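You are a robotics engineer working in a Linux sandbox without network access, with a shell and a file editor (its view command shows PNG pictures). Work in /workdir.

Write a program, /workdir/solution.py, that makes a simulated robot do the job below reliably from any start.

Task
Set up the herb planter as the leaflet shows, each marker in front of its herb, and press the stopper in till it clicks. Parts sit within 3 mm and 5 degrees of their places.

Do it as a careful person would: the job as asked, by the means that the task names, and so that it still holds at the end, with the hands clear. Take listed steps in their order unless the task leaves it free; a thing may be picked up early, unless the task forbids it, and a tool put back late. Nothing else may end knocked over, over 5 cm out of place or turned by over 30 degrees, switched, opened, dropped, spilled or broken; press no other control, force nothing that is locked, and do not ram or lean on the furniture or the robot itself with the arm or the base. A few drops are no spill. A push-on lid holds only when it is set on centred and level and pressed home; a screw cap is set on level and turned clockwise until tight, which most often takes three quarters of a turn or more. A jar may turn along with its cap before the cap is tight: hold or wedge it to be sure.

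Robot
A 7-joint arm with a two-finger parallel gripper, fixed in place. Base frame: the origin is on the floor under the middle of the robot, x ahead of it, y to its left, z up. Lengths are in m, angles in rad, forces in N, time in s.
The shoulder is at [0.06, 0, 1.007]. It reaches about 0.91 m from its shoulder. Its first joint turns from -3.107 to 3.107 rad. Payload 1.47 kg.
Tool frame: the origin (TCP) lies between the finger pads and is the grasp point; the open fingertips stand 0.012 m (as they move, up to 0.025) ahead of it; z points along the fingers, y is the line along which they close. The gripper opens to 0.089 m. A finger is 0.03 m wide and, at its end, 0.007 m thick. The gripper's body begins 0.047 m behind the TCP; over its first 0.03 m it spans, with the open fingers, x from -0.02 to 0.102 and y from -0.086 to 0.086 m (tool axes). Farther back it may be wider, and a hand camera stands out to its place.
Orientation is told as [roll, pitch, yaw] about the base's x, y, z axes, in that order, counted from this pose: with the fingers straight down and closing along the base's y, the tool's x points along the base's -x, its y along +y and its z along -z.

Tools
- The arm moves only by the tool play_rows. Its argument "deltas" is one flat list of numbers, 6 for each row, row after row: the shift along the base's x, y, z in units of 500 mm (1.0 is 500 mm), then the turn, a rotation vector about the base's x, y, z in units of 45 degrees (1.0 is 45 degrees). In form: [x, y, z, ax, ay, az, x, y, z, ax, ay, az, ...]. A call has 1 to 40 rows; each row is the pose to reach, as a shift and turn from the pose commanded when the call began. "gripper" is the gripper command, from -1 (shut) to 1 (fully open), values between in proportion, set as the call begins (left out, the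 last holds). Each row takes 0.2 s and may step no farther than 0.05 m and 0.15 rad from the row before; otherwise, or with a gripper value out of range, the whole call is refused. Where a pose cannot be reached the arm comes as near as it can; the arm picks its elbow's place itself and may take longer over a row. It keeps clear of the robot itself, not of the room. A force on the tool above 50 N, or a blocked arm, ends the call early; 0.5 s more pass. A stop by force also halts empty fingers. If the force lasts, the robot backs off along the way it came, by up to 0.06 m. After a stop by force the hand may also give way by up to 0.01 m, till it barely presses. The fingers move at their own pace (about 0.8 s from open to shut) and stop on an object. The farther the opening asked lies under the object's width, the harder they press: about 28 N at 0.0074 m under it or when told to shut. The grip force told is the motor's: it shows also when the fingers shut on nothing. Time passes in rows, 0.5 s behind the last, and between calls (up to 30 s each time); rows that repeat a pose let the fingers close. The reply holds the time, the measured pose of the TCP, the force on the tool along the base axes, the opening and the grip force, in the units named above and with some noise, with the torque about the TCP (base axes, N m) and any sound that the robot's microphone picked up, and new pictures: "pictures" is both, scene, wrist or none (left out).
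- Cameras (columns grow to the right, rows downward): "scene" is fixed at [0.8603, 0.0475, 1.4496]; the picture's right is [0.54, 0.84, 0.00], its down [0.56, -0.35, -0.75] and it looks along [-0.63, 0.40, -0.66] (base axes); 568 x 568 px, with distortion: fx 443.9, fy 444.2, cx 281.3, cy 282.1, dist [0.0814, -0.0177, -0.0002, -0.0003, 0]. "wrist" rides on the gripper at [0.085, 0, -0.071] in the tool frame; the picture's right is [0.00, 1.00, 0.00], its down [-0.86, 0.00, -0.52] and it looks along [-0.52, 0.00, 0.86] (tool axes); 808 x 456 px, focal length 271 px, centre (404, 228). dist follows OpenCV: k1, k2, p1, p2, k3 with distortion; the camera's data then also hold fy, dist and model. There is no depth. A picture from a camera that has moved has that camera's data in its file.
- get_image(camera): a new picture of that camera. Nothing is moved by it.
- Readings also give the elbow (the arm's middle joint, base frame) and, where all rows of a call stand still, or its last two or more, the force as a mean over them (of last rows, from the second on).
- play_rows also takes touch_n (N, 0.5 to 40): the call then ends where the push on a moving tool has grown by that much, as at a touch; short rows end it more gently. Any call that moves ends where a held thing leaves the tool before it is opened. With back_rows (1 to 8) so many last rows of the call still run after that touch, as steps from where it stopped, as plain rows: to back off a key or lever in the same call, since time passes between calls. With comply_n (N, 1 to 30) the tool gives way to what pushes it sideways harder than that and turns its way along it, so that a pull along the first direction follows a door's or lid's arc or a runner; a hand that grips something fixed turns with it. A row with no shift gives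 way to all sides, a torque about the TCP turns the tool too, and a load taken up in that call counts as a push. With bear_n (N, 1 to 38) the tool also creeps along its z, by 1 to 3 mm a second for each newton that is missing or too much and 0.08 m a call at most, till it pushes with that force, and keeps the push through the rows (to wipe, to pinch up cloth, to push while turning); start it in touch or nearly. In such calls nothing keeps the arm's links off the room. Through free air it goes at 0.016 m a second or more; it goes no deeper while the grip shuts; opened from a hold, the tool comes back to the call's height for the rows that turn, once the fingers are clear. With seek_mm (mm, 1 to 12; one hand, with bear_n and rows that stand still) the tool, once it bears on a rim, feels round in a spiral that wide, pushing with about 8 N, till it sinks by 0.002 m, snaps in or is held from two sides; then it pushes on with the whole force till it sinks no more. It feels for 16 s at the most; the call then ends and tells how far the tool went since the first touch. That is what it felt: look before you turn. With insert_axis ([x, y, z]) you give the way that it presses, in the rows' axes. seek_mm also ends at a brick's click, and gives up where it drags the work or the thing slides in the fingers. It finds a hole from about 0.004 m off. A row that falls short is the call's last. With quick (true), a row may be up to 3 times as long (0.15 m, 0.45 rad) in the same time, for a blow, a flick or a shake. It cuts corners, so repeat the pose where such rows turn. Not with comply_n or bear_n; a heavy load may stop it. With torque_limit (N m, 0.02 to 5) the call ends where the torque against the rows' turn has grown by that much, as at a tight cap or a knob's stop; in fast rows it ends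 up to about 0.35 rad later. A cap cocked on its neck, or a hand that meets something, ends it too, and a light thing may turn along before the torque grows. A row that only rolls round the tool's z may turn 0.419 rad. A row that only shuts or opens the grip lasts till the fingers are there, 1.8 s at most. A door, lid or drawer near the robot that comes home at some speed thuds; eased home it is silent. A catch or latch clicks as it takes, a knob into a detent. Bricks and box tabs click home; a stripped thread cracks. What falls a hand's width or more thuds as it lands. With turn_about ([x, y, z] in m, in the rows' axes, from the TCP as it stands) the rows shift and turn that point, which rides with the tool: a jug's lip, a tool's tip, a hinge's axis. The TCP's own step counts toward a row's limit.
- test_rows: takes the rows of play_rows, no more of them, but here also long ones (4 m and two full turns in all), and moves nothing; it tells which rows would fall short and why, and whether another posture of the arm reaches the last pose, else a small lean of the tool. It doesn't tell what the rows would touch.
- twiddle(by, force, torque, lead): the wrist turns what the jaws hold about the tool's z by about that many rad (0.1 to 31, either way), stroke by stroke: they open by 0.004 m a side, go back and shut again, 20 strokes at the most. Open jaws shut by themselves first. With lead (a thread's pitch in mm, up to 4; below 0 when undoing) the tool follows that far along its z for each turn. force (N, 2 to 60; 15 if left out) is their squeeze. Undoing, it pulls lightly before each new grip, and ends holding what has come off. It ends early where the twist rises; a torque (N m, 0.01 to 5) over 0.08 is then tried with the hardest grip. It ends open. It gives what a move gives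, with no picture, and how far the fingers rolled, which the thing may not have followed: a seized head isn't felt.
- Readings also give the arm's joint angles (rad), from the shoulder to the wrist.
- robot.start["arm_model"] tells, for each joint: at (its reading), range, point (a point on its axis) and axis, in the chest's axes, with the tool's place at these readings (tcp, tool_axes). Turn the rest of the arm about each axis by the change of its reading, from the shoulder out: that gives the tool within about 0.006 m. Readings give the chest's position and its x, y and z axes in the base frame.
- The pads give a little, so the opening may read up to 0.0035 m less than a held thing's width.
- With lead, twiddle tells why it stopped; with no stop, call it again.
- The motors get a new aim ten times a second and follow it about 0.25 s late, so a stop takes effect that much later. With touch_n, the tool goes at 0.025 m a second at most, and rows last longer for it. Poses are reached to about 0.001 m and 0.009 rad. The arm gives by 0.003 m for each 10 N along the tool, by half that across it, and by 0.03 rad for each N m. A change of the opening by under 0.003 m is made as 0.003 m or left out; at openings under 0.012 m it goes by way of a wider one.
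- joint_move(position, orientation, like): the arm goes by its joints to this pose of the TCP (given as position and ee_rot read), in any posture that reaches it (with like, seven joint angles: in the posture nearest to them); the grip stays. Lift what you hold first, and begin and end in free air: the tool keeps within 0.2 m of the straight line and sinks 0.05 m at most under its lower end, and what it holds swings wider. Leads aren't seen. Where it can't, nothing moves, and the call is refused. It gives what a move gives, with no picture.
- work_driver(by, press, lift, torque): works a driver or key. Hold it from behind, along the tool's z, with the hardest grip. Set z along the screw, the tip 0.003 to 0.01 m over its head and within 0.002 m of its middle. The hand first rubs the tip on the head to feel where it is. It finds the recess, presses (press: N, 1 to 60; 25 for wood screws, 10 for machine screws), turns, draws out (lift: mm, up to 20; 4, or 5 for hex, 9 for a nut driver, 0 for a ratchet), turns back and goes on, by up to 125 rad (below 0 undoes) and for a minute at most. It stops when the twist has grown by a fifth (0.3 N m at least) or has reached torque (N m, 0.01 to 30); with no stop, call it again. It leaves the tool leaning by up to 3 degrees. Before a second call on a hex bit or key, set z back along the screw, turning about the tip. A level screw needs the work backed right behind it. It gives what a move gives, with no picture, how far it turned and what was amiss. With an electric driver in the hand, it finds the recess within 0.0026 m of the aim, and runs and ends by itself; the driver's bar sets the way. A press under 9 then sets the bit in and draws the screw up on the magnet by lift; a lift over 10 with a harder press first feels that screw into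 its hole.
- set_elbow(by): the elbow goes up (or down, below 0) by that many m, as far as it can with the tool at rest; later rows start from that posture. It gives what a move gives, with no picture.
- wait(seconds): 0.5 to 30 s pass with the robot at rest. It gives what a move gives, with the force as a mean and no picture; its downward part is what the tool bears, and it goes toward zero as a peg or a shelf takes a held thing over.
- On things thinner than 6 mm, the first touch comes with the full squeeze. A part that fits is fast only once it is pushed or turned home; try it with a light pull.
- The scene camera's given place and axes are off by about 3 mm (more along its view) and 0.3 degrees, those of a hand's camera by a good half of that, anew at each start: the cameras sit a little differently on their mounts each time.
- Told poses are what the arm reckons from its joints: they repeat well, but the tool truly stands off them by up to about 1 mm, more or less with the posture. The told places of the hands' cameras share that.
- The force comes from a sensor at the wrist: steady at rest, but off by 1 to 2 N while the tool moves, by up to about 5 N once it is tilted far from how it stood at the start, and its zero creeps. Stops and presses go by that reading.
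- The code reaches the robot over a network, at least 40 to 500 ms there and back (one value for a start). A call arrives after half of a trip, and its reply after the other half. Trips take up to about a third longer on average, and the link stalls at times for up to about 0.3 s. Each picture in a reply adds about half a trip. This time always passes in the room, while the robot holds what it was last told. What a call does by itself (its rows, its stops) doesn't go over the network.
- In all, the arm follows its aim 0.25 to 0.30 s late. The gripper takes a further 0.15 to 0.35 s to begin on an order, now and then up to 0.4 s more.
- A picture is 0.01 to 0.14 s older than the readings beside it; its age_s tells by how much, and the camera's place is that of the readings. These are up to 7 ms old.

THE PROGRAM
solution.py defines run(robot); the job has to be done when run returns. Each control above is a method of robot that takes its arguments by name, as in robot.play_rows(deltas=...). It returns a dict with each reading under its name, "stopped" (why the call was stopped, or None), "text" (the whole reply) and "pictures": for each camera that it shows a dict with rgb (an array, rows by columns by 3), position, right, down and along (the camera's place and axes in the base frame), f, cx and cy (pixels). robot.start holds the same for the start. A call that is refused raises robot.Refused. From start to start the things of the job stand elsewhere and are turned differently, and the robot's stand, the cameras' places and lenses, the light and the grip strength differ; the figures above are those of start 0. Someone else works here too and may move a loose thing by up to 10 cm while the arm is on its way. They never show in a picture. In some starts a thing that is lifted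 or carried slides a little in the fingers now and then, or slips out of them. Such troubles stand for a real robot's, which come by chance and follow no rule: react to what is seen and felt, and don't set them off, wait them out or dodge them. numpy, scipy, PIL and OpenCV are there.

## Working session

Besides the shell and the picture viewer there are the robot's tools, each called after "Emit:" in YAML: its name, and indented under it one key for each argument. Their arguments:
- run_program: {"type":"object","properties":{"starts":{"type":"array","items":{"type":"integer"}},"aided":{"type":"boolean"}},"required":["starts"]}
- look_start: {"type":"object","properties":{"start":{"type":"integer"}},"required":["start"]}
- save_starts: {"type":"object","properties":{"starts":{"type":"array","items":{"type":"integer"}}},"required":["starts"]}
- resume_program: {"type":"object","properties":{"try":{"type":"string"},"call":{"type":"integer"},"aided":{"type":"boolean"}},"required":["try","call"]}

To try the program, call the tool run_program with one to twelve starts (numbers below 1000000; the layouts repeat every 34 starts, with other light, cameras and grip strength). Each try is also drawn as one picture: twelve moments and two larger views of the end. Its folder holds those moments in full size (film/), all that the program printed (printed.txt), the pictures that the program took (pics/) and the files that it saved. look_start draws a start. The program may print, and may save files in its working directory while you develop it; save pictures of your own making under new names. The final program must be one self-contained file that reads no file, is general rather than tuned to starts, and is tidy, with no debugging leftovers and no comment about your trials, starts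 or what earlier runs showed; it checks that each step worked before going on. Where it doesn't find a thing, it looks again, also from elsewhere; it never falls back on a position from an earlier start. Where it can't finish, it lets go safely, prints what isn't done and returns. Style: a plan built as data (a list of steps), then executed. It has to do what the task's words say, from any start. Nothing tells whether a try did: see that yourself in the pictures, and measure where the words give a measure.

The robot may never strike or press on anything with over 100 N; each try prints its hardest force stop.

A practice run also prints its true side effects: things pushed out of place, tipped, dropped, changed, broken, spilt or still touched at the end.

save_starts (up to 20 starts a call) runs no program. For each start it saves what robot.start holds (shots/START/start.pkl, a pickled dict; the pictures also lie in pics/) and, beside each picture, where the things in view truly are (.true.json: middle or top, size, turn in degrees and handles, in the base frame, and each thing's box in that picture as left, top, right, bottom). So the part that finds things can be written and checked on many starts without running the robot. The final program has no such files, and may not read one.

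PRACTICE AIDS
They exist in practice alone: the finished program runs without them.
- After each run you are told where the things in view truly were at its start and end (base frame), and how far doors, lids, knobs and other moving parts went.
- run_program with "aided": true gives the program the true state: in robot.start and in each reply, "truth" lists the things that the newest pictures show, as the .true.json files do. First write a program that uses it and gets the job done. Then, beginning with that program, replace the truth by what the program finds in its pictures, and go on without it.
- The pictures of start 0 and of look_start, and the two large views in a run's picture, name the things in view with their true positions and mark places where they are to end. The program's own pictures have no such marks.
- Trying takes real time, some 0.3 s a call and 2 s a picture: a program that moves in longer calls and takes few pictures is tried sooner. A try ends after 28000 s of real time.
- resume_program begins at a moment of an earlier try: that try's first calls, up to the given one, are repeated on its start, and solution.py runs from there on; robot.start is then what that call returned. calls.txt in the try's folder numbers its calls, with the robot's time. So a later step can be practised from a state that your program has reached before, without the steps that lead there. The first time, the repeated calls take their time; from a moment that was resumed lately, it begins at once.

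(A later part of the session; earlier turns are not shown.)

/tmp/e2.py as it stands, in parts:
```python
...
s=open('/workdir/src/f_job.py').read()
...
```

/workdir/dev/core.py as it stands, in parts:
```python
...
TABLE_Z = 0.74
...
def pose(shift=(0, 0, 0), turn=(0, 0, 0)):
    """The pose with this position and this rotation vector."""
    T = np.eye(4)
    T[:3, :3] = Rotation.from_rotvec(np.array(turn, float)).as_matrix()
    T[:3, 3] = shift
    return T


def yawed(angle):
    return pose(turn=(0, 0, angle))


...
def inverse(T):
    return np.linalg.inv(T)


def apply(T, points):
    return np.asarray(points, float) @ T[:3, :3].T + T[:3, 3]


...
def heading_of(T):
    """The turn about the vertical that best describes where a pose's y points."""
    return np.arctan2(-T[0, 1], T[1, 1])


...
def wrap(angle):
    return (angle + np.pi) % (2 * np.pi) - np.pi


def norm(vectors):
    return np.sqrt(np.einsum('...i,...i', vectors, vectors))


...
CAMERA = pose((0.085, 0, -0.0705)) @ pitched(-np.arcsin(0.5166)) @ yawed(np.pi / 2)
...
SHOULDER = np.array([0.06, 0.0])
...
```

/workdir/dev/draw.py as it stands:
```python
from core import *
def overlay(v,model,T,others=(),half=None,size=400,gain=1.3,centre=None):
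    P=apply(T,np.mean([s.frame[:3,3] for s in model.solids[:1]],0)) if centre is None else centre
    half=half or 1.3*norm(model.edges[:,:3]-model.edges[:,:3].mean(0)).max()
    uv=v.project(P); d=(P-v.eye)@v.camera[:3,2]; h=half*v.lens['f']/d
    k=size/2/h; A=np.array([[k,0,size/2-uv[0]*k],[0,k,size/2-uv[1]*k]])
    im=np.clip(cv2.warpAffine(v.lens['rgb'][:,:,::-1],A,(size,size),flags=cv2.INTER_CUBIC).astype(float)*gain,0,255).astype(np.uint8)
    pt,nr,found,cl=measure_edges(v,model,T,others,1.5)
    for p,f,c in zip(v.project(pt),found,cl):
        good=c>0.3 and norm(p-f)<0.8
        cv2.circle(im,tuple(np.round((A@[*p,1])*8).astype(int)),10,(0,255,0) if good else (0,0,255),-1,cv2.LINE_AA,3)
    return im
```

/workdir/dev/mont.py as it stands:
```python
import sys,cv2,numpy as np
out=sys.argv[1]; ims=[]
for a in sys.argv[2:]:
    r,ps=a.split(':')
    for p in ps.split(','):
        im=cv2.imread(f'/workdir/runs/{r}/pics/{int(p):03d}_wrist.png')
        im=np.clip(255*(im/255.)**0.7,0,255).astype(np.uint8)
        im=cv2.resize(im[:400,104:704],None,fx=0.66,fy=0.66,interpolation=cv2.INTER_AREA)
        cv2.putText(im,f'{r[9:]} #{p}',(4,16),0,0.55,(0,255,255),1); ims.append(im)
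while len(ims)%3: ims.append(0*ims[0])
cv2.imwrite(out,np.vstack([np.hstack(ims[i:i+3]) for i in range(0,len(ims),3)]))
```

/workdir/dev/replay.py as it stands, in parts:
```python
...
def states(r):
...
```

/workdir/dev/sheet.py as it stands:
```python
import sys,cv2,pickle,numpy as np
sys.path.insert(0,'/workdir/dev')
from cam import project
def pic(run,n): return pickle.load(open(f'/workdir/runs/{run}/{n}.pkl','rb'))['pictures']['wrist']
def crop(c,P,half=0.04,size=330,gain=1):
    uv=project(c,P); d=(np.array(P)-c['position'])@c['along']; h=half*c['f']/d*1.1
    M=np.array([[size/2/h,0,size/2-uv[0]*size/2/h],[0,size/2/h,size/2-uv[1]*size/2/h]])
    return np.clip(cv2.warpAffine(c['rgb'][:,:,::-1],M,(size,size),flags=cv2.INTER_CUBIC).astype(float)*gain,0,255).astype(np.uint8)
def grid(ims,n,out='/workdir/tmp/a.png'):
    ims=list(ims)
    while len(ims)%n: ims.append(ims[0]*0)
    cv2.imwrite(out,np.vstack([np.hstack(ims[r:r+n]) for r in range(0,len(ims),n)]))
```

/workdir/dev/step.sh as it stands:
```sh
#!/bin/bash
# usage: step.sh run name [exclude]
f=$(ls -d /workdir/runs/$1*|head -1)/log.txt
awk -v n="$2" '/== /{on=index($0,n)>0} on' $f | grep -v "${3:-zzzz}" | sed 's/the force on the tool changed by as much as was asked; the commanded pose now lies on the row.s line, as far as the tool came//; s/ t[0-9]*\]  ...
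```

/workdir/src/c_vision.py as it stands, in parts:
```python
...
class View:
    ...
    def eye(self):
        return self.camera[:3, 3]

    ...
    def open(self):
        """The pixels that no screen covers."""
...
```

```bash
cd /workdir; cat > dev/meas33.py <<'E'
import numpy as np
D={
2021:[(352,445,-46),(447,390),(352,446,-46),(294,522),(343,472),(392,421),(294,523),(343,472),(393,421),(257,486,-45),(306,436,135),(356,385,134),(410,353),(410,353)],
2022:[(510,-356,41),(570,-264),(511,-356,41),(432,-411),(485,-364),(538,-317),(432,-410),(485,-363),(537,-317),(467,-449,-139),(519,-403,-139),(572,-356,-139),(607,-304),(607,-304)],
2024:[(625,22,-74),(684,-72),(626,21,-74),(611,116),(631,49),(651,-19),(611,117),(631,49),(650,-20),(561,101,-74),(581,34,106),(601,-34,-73),(633,-87),(633,-87)],
2025:[(506,457,-51),(597,394),(507,458,-51),(455,539),(500,485),(545,430),(455,539),(499,485),(545,431),(416,506,129),(460,452,-51),(505,398,130),(556,360),(556,360)],
2026:[(455,454,-48),(549,397),(456,454,-47),(401,533),(448,481),(496,430),(401,532),(447,480),(496,428),(363,497,133),(410,446,133),(457,394,133),(511,360),(511,360)],
2028:[(326,498,-42),(425,450),(327,499,-42),(265,572),(317,524),(369,477),(264,571),(318,525),(368,477),(230,532,138),(282,486,-42),(334,438,138),(391,410),(391,410)],
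2029:[(576,105,-89),(609,0),(577,105,-88),(586,201),(587,131),(590,60),(586,200),(586,131),(591,60),(534,199,92),(536,128,92),(537,59,92),(556,-2),(556,-2)],
2031:[(617,177,-120),None,(618,178,-120),(677,254),(641,194),(606,134),(677,254),(641,195),(606,133),(632,280,60),(596,220,-121),(561,158,-121),(545,98),(545,98)],
2032:[(523,92,-90),(553,-14),(524,92,-90),(535,188),(536,118),(536,48),(536,187),(536,118),(536,47),(484,188,91),(484,118,90),(484,47,90),(501,-14),(501,-14)],
2033:[(528,10,-110),(520,-100),(529,9,-110),(572,95),(549,28),(525,-37),(572,95),(549,29),(525,-37),(523,111,70),(500,45,70),(476,-20,70),(471,-83),(471,-83)],
2035:[(500,-5,-83),(542,-106),(501,-5,-83),(502,91),(510,22),(518,-48),(502,91),(510,22),(517,-48),(450,84,97),(459,15,97),(467,-55,98),(490,-113),(490,-113)],
2036:[(673,272,135),(576,326),(674,272,135),(732,196),(683,246),(634,296),(732,197),(683,246),(633,296),(769,233,-45),(720,283,-43),(670,333,136),(616,365),(616,365)]}
H=[(-95,12),(-25,12),(45,12)]
S=[(106,30),(0,0),*H,*H,*[(x,-40) for x,_ in H],(106,-24),(106,-24)]
for k,(p,*parts) in D.items():
    a=np.radians(p[2]); R=np.array([[np.cos(a),-np.sin(a)],[np.sin(a),np.cos(a)]])
    v=[R.T@(np.array(q[:2])-p[:2])-s if q else np.array([np.nan]*2) for q,s in zip(parts,S)]
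    e=[np.linalg.norm(x) for x in v]
    t=[abs((q[2]-p[2]+90)%180-90) for q in parts if q and len(q)==3]
    print(k,np.round(e,1),'max %.1f mm, %d deg'%(np.nanmax(e),max(t)),'neck',np.round(v[-1],1),'deck',np.round(v[1],1))
E
dev/py dev/meas33.py
```

```text
2021 [0.5 1.  0.7 0.7 0.1 1.5 0.7 1.1 0.5 0.8 1.5 1.9 1.9] max 1.9 mm, 1 deg neck [0.5 1.8] deck [-0.7  0.7]
2022 [0.4 1.  2.3 1.9 2.  1.7 1.8 1.  2.5 1.7 1.9 1.4 1.4] max 2.5 mm, 0 deg neck [ 1.3 -0.4] deck [ 0.8 -0.7]
2024 [1.  1.4 0.9 1.4 2.3 0.7 1.4 2.3 1.4 1.7 2.7 1.9 1.9] max 2.7 mm, 1 deg neck [1.  1.6] deck [1.2 0.7]
2025 [1.1 1.4 0.8 1.1 1.4 0.8 1.2 2.  0.9 1.1 2.1 2.  2. ] max 2.1 mm, 1 deg neck [0.8 1.8] deck [-0.1  1.4]
2026 [1.9 1.  0.7 0.9 2.4 0.9 0.6 2.1 1.5 1.5 1.6 3.  3. ] max 3.0 mm, 1 deg neck [1.3 2.7] deck [0.7 0.7]
2028 [0.7 1.4 2.2 1.6 1.5 0.8 2.9 0.6 1.4 1.7 1.3 2.4 2.4] max 2.9 mm, 0 deg neck [1.2 2.1] deck [0.1 1.4]
2029 [1.2 1.  0.9 1.  1.2 0.4 1.8 2.2 0.5 1.4 0.4 2.2 2.2] max 2.2 mm, 1 deg neck [0.6 2.1] deck [0. 1.]
2031 [nan 1.4 2.2 1.7 2.3 2.2 2.6 1.5 2.3 1.8 1.1 2.  2. ] max 2.6 mm, 1 deg neck [-1.6  1.1] deck [-1.4  0.4]
2032 [0.  1.  1.  1.4 1.4 1.  1.4 1.  1.4 1.4 1.  2.  2. ] max 2.0 mm, 1 deg neck [0. 2.] deck [0. 1.]
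2033 [0.1 1.4 0.3 1.8 1.3 0.3 1.2 1.3 2.  2.4 1.7 2.4 2.4] max 2.4 mm, 0 deg neck [0.9 2.2] deck [0.6 1.3]
2035 [0.9 1.  1.7 1.3 0.6 1.7 1.3 0.4 1.3 1.7 1.3 0.9 0.9] max 1.7 mm, 1 deg neck [-0.   0.9] deck [0.1 1. ]
2036 [0.9 1.  0.5 0.8 1.5 0.7 0.8 0.7 0.6 1.1 1.  1.5 1.5] max 1.5 mm, 2 deg neck [ 0.1 -1.5] deck [-0.7 -0.7]
```

```bash
cd /workdir; dev/step.sh 031_start134 deck | grep -v search | cut -c1-170 | tail -22;  dev/step.sh 031_start135 deck | grep -v search | cut -c1-170 | tail -16; grep -o '"green herb planter", "centre": [^}]*"yaw": [-0-9.]*' shots/14/pics/000_scene.true.json; cat dev/margin2.py | head -40; cat dev/replay.py
```

```text
[c50 p20] travel ('[421.5 -18.6 882.4] h91.5 l0.0', ([-0.7, -0.31, 0.64, 2.56, 0.26, 0.84, 1.29], 1.2991)) 2.8s
[c51 p21] fit deck 1 q0.99 n198 [371.2 -9.6 740. ] h-88.5 d [-0.4 -0. 0. ] r[ 0. 0. -0.] 
[c51 p21] fit deck 1 q0.99 n198 [371.2 -9.6 740. ] h-88.5 d [-0.3 -0. 0. ] r[ 0. 0. -0.] 
[c53 p21] lower ('71.2', 4, '[421.5 -17.7 811.1] h91.4 l0.3', False) 3.1s
[c54 p22] fit deck 1 q0.99 n159 [370.7 -9.9 740. ] h-88.5 d [ 0.3 -0.5 0. ] r[0. 0. 0.] 
[c54 p22] fit deck 1 q1.00 n159 [370.7 -9.9 740. ] h-88.5 d [ 0.3 -0.5 0. ] r[0. 0. 0.] 
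[c56 p22] lower ('30.5', 4, '[421.1 -19.2 781.2] h91.8 l0.3', False) 1.9s
[c57 p22] set_opening (0, 0.008) 2.0s
[c58 p23] fit deck 1 q1.00 n129 [370.5 -10. 740. ] h-88.2 d [ 0.1 -0.3 0. ] r[-0. 0. 0.2] 
[c60 p23] travel ('[381.7 -86.1 930. ] h105.0 l0.2', ([-0.77, -0.48, 0.48, 2.56, 0.24, 1.04, 0.84], 1.2881)) 6.5s
[c61 p24] fit planter 1 q0.52 n87 [511.2 -21. 740. ] h-88.5 d [ 0.3 -0.8 0. ] r[0. 0. 0.2] 
[c61 p24] fit planter 1 q0.53 n87 [511.2 -21.1 740. ] h-88.5 d [ 0.4 -0.8 0. ] r[0. 0. 0.2] 
[c62 p24] travel ('[561.7 -29.9 897.7] h91.5 l0.1', ([-0.7, 0.23, 0.68, 2.02, -0.18, 0.95, 1.61], 1.2829)) 5.9s
[c63 p25] fit deck 1 q0.99 n129 [511.7 -21.4 857. ] h-88.3 l0.2 d [ 0. 0. -0.] r[0. 0. 0.] 
[c65 p26] fit deck 1 q0.98 n129 [511.5 -21. 830.9] h-88.7 l0.2 d [ 0. 0. -0.1] r[0. 0. 0.] 
[c67 p27] fit deck 1 q0.98 n129 [511.2 -21.1 830.7] h-88.7 l0.3 d [ 0. 0. -0.1] r[0. 0. 0.] 
[c67 p27] line_up [ 0. 0. 32.8] r[-0.3 -0. -0.2] 8.0s
[c68 p27] stop: stopped in row 11: the force on the tool changed by as much as was asked [] F [0.5, 0.0, -0.2] w 0.008 [562. -30. 838.8] h91.8 l0.4
[c68 p27] lower ('34.8', 5, '[562. -30. 838.8] h91.8 l0.4', True) 4.4s
[c69 p27] set_opening (0.017, 0.0175) 2.4s
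[c71 p28] fit deck 1 q0.98 n164 [511.5 -21.2 798.5] h-88.2 l0.1 d [0.1 0.3 0.5] r[0. 0. 0.3] 
[c71 p28] inspect ('deck', True, 1, '[0. 0. 0.] r[0. 0. 0.]') 0.0s
[c56 p22] lower ('31.0', 4, '[377.7 365.4 782.3] h137.7 l5.6', False) 1.8s
[c57 p22] set_opening (0, 0.008) 2.7s
[c58 p23] fit deck 1 q0.99 n131 [337.5 334.5 740.1] h-42.2 l0.1 d [0.1 0.2 0.1] r[-0. -0.1 0.1] 
[c60 p23] travel ('[386.4 347.3 930. ] h136.8 l5.8', ([0.76, 0.06, 0.1, 2.08, -0.13, 1.0, 1.69], 1.296)) 4.9s
[c61 p24] fit planter 1 q0.90 n87 [451.4 477.7 740. ] h-65.4 d [-0.1 -0. 0. ] r[0. 0. 0.] 
[c61 p24] fit planter 1 q0.91 n87 [451.4 477.7 740. ] h-65.4 d [-0.1 -0. 0. ] r[0. 0. 0.] 
[c62 p24] travel ('[500.7 490. 899.2] h114.5 l5.6', ([0.84, 0.78, 0.05, 1.09, -0.12, 1.31, 2.06], 1.177)) 5.7s
[c63 p25] fit deck 1 q1.00 n132 [451.7 478.3 857.5] h-65.5 l0.2 d [ 0. 0.1 -0.2] r[0.1 0. 0. ] 
[c65 p26] fit deck 1 q1.00 n132 [451.1 477.3 830.4] h-65.5 l0.2 d [ 0. 0.2 -0.3] r[0.1 0. 0. ] 
[c65 p26] line_up [ 0.2 -0.6 32.6] r[-0.1 0.1 -0. ] 4.0s
[c66 p26] lower ('34.6', 5, '[500.8 489.5 840.4] h114.4 l5.6', False) 4.5s
[c67 p26] stop: stopped in row 3: the force on the tool changed by as much as was asked [] F [0.6, -0.6, 0.7] w 0.008 [500.5 489.4 840.4] h114.4 l5.6
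[c67 p26] push (3, False, '[500.5 489.4 840.4] h114.4 l5.6') 2.8s
[c68 p26] set_opening (0.017, 0.0175) 1.8s
[c70 p27] fit deck 1 q0.99 n162 [451. 477.1 798.3] h-65.4 d [ 0.4 -0.5 0.3] r[ 0. -0. 0.] 
[c70 p27] inspect ('deck', True, 1, '[0. 0. 0.] r[0. 0. 0.]') 0.0s
"green herb planter", "centre": [0.437, 0.36, 0.772], "size": [0.27, 0.115, 0.065], "yaw": -47.0
from replay import *
import re
for r in sys.argv[1:]:
  for d in sorted(glob.glob('/workdir/runs/%s*'%r)):
    S=states(d)[2:]
    k=next(i for i,s in enumerate(S) if 'deck' in s['fitted'])
    before=S[k-1]['planter']; after=[s['planter'] for s in S[k+1:]]
    e=[inverse(before)@a for a in after]
    xy=np.array([T[:2,3] for T in e])*1000; h=np.degrees([heading_of(T) for T in e])
    M=pose((*np.median(xy,0)/1000,0),(0,0,np.radians(np.median(h))))
    f=S[-1]['fitted']; out=[]
    for st in PLAN[2:]:
        rel=f[st.name][:2,3]-st.seat[:2]; tot=(M@f[st.name])[:2,3]-st.seat[:2]
        out.append('%.1f/%.1f'%(norm(rel)*1000,norm(tot)*1000))
    print(d[-3:],'deck',np.median(xy,0),'%.2f'%np.median(h),'sd',xy.std(0),'|',' '.join(out))
from core import *
from draw import overlay
from sheet import grid as sgrid
import pickle,glob,os,sys
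np.set_printoptions(precision=2,suppress=True,linewidth=200)
def rundir(r): return sorted(glob.glob('/workdir/runs/%s*'%r))[0] if not os.path.isdir(str(r)) else r
def states(r):
    d=rundir(r); f=open(d+'/states.pkl','rb'); o=[None,None]
    try:
        while True: o.append(pickle.load(f))
    except EOFError: pass
    files=sorted(glob.glob(d+'/pics/*_wrist.png'),key=lambda f:int(os.path.basename(f).split('_')[0])); k=1
    for s in o[2:]:
        if 'wrist' in s['cams']: s['file']=files[k]; k+=1
    return o
class Fake:
    def __init__(s): s.start=pickle.load(open('/workdir/shots/0/start.pkl','rb'))
def job_at(s):
    j=Assembler(Fake()); j.arm.tool=s['tool']; j.arm.opening=s['opening']
    for k in ('mount','tint','planter','leaflet','held'): setattr(j,k,s[k])
    j.loose=dict(s['loose']); j.fitted=dict(s['fitted']); j.load=STEPS.get(s['load'])
    return j
def view(s,tint=None):
    j=job_at(s)
    if tint is not None: j.tint=tint
    return j.view_of(dict(s['cams']['wrist'],rgb=cv2.imread(s['file'])[:,:,::-1].copy()))
def P(T): return '%s h%.1f l%.1f'%(T[:3,3]*1000,np.degrees(heading_of(T)),np.degrees(lean_of(T)))
def E(T): return '%s r%s'%(T[:3,3]*1000,np.degrees(turn_of(T)))
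```

```bash
cd /workdir; sed -i 's/\.chain\b/.kinematics/g' dev/replay.py; cat > dev/bias.py <<'E'
from replay import *
import json
rows=[]
for r in sys.argv[1:]:
  for d in sorted(glob.glob('/workdir/runs/%s*'%r)):
    if not os.path.exists(d+'/states.pkl'): continue
    n=int(d.split('start')[-1]); S=states(d)[2:]
    t=[t for f in glob.glob('/workdir/shots/%d/pics/*.true.json'%(n%34)) for t in json.load(open(f))['things'] if t['name']=='green herb planter']
    ks=[i for i,s in enumerate(S) if 'deck' in s['fitted']]
    if not t or not ks: continue
    k=ks[0]; true=pose((*t[0]['centre'][:2],TABLE_Z),(0,0,np.radians(t[0]['yaw'])))
    if (true[:2,1]@(true[:2,3]-SHOULDER))<0: true=true@yawed(np.pi)
    def rel(T):
        e=inverse(true)@T; return np.r_[e[:2,3]*1000,np.degrees(wrap(2*heading_of(e))/2)]
    # picture with which the planter was fitted while the deck was held
    i=next(i for i in range(k) if S[i]['load']=='deck'); eye=apply(inverse(true),(S[i]['tool']@CAMERA)[:3,3])*1000
    before=rel(S[k-1]['planter']); after=np.median([rel(s['planter']) for s in S[k+1:]],0)
    i0=next(i for i in range(k) if S[i]['load']=='float')
    fl=rel(S[i0+1]['planter']); ori=rel(S[i0-1]['planter'])
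    if np.abs(before[:2]).max()>8: continue
    rows.append(np.r_[ori,fl,before,after]); print(d[-3:],'orient',ori,'float',fl,'deckview',before,'deck',after,'eye',eye.round(0))
rows=np.array(rows); print(len(rows)); print(rows.mean(0)); print(rows.std(0)); print((rows[:,9:]-rows[:,6:9]).mean(0),(rows[:,9:]-rows[:,6:9]).std(0))
E
dev/py dev/bias.py 028 029 031
```

```text
109 orient [-1.58  0.33 -0.27] float [-1.31  0.38 -0.32] deckview [-1.47  0.52 -0.33] deck [-1.75  0.15 -0.15] eye [165. -61. 260.]
115 orient [-0.34  0.52 -0.52] float [-0.9   0.95 -0.5 ] deckview [-0.98  1.2  -0.53] deck [-0.89  1.43 -0.49] eye [ 163. -100.  260.]
116 orient [-1.16  0.05  0.31] float [-1.37 -0.01  0.25] deckview [-1.16  0.29  0.29] deck [-1.35  0.15  0.24] eye [175. -63. 260.]
117 orient [-0.75 -0.33  0.16] float [-1.41 -0.54  0.28] deckview [-0.93 -0.37  0.18] deck [-1.05  0.08  0.12] eye [164. -43. 260.]
145 orient [ 0.35  0.62 -0.19] float [ 0.6   0.83 -0.22] deckview [ 0.68  0.65 -0.26] deck [ 1.51  0.83 -0.16] eye [143. -99. 259.]
146 orient [-0.75  0.17  0.29] float [-1.04  0.46  0.33] deckview [-0.9  -0.06  0.34] deck [-0.35  0.14  0.43] eye [ 125. -135.  261.]
119 orient [-2.05  1.05 -0.25] float [-1.18 -0.33  0.35] deckview [-3.36  0.13  0.09] deck [-1.84  0.34  0.26] eye [158. -91. 260.]
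120 orient [ 1.16 -0.1   0.31] float [0.65 0.1  0.26] deckview [ 0.69 -0.17  0.31] deck [ 1.21 -0.67  0.31] eye [181. -54. 261.]
121 orient [0.64 0.32 0.46] float [0.23 0.32 0.46] deckview [0.13 0.06 0.46] deck [ 0.72 -0.03  0.76] eye [177. -43. 261.]
122 orient [1.06 1.39 0.3 ] float [0.94 1.43 0.45] deckview [0.91 1.42 0.47] deck [0.78 1.77 0.37] eye [173. -46. 260.]
123 orient [-0.82  1.85  0.2 ] float [-0.78  1.73  0.36] deckview [-0.31  1.02  0.27] deck [0.04 2.   0.25] eye [166.  35. 260.]
125 orient [-1.24  0.94  0.19] float [-1.45  0.68  0.25] deckview [-1.57  0.47  0.14] deck [-0.95  1.27  0.26] eye [ 146. -123.  260.]
126 orient [ 0.81 -1.36 -0.09] float [ 0.43 -0.84 -0.05] deckview [ 1.6  -1.69  0.02] deck [ 1.83 -1.38 -0.05] eye [ 132. -131.  261.]
127 orient [-5.11 -0.05 -0.18] float [-2.38  0.25 -0.19] deckview [-2.45  0.31 -0.2 ] deck [-2.5   0.42 -0.17] eye [180. -20. 260.]
129 orient [-0.19  0.11  0.39] float [-0.21  0.26  0.26] deckview [-0.95  0.08  0.3 ] deck [0.62 0.49 0.33] eye [169. -44. 260.]
131 orient [ 0.75 -0.5  -0.55] float [ 1.44 -0.53 -0.53] deckview [ 1.04 -0.49 -0.44] deck [ 1.06  0.07 -0.53] eye [199. -30. 250.]
134 orient [ 0.22  0.77 -0.5 ] float [-0.35  0.57 -0.48] deckview [ 0.13  0.18 -0.5 ] deck [ 0.73  0.76 -0.27] eye [ 144. -112.  261.]
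135 orient [0.95 0.11 0.62] float [1.02 0.61 0.56] deckview [0.44 0.21 0.55] deck [ 0.7  -0.16  0.62] eye [165. -82. 268.]
139 orient [ 0.5  -0.69  0.15] float [ 1.21 -0.4  -0.  ] deckview [ 0.95 -0.38  0.07] deck [ 1.39 -0.47  0.02] eye [198. -41. 260.]
150 orient [-0.55  0.78  0.32] float [-0.6   0.57  0.36] deckview [-0.32  0.73  0.39] deck [0.25 1.19 0.45] eye [-54.  38. 260.]
20
[-0.41  0.3   0.06 -0.32  0.32  0.09 -0.39  0.21  0.08  0.01  0.42  0.13]
[1.42 0.72 0.34 1.05 0.64 0.34 1.23 0.66 0.33 1.23 0.81 0.34]
[0.4  0.21 0.05] [0.49 0.38 0.11]
```

```bash
cd /workdir; cat > dev/meas_all.py <<'E'
import numpy as np,re,sys
np.set_printoptions(precision=2,suppress=True,linewidth=200)
A={}
for f in sys.argv[1:]:
    g={}; exec(open(f).read().split('H=[')[0],g); A.update(g['D'])
H=[(-95,12),(-25,12),(45,12)]
S=[(106,30),(0,0),*H,*H,*[(x,-40) for x,_ in H],(106,-24),(106,-24)]
N='float deck cupR cupB cupT sR sB sT mR mB mT neck stop'.split()
V=[];rev=[]
for k,(p,*parts) in A.items():
    a=np.radians(p[2]); R=np.array([[np.cos(a),-np.sin(a)],[np.sin(a),np.cos(a)]])
    V.append([R.T@(np.array(q[:2])-p[:2])-s if q else np.array([np.nan]*2) for q,s in zip(parts,S)])
    rev.append(R[:,1]@(p[0]-60,p[1])<0)
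V=np.array(V);rev=np.array(rev)
for i,n in enumerate(N): print(n,np.nanmean(V[~rev,i],0),np.nanstd(V[~rev,i],0),'reversed',np.nanmean(V[rev,i],0) if rev.any() else '')
E
dev/py dev/meas_all.py dev/meas32.py dev/meas33.py
```

```text
float [-0.23  0.31] [0.55 0.57] reversed [0.21 0.24]
deck [-0.11  0.76] [0.71 0.45] reversed [ 0.02 -0.68]
cupR [-0.48  0.57] [0.62 0.94] reversed [-0.21 -1.16]
cupB [-0.47  0.61] [0.83 0.73] reversed [ 0.21 -1.16]
cupT [-0.17  0.8 ] [0.87 0.82] reversed [ 0.63 -1.16]
sR [-0.63  0.47] [0.76 0.71] reversed [ 0.48 -1.13]
sB [-0.57  0.55] [0.83 0.9 ] reversed [ 0.54 -0.78]
sT [-0.07  0.81] [1.03 0.64] reversed [ 0.61 -0.48]
mR [0.2  0.69] [0.94 0.69] reversed [ 0.54 -1.14]
mB [0.14 0.94] [0.87 0.45] reversed [ 0.25 -1.19]
mT [0.33 1.07] [0.82 0.56] reversed [ 1.02 -0.84]
neck [0.45 1.62] [0.72 0.75] reversed [ 0.69 -0.92]
stop [0.45 1.62] [0.72 0.75] reversed [ 0.69 -0.92]
```

```bash
cd /workdir; cat > dev/find_look.py <<'E'
import glob,json,numpy as np,sys
# pictures taken from the search height (tool 0.22 over the table, camera about 1.03) after the calibration
for d in sys.argv[1:]:
    P=[(int(f[-14:-11]),json.load(open(f))) for f in sorted(glob.glob('/workdir/runs/'+d+'/pics/*wrist.json'))]
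    print(d,' '.join('%d:%.0f'%(n,c['position'][2]*1000-740) for n,c in P if n>30))
E
dev/py dev/find_look.py 033_start2025 033_start2029
```

```text
033_start2025 31:261 35:213 39:197 44:158 49:261 51:276 54:180 60:212 64:212 68:142 73:111 77:261 80:228 82:202 84:201 90:213 94:196 97:145 102:125 108:242 110:200 116:200 120:238 123:186 128:166 132:282 134:241 139:242 144:197 148:144 152:125 157:242 159:200 165:200 171:210 175:137 179:254 181:224 186:246 188:241 193:209 198:136 204:290 210:291 212:290 214:226 216:225 218:226 222:209 226:138 231:254 233:226 238:247 240:240 244:209 248:138 251:255 253:226 259:247 261:240 264:208 267:144 272:117 275:230 277:191 282:211 287:219 290:153 294:127 297:241 300:198 305:253 308:208 311:144 316:116 319:230 321:187 326:210 329:220 333:140 337:116 340:234 342:191 347:221 352:202 355:117 360:202 363:116 367:95 371:212 373:186 378:236 380:260 382:261 384:240 387:241 389:240 391:240
033_start2029 31:260 35:212 39:198 44:159 48:260 50:276 53:180 58:212 62:212 66:142 70:112 74:260 77:229 80:202 82:202 88:213 92:205 95:152 100:133 104:250 106:208 112:208 118:215 122:163 126:142 134:291 138:291 140:290 142:246 145:246 147:245 151:206 154:152 159:133 162:250 164:208 169:208 174:205 177:152 181:133 188:205 192:204 195:152 199:132 204:250 206:207 211:208 215:209 219:138 224:254 226:225 231:247 233:241 237:209 241:137 246:254 257:289 259:290 261:290 266:220 268:220 270:218 275:256 278:187 282:144 287:183 289:153 294:175 298:240 303:210 307:137 311:253 313:224 319:247 321:241 324:208 327:144 331:116 335:230 337:187 342:245 345:219 348:153 352:127 356:241 358:198 363:251 366:209 369:143 373:117 377:230 379:188 383:210 387:210 390:130 394:107 397:224 400:181 402:182 407:211 410:202 413:116 417:96 420:214 422:186 428:236 430:261 432:260 434:241 436:240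 438:241
```

```bash
cd /workdir; dev/py dev/mont.py /tmp/a.png 033_start2025:198,204,226 033_start2029:126,134,159,177,181,188,246,257,268
```

```text
(no output)
```

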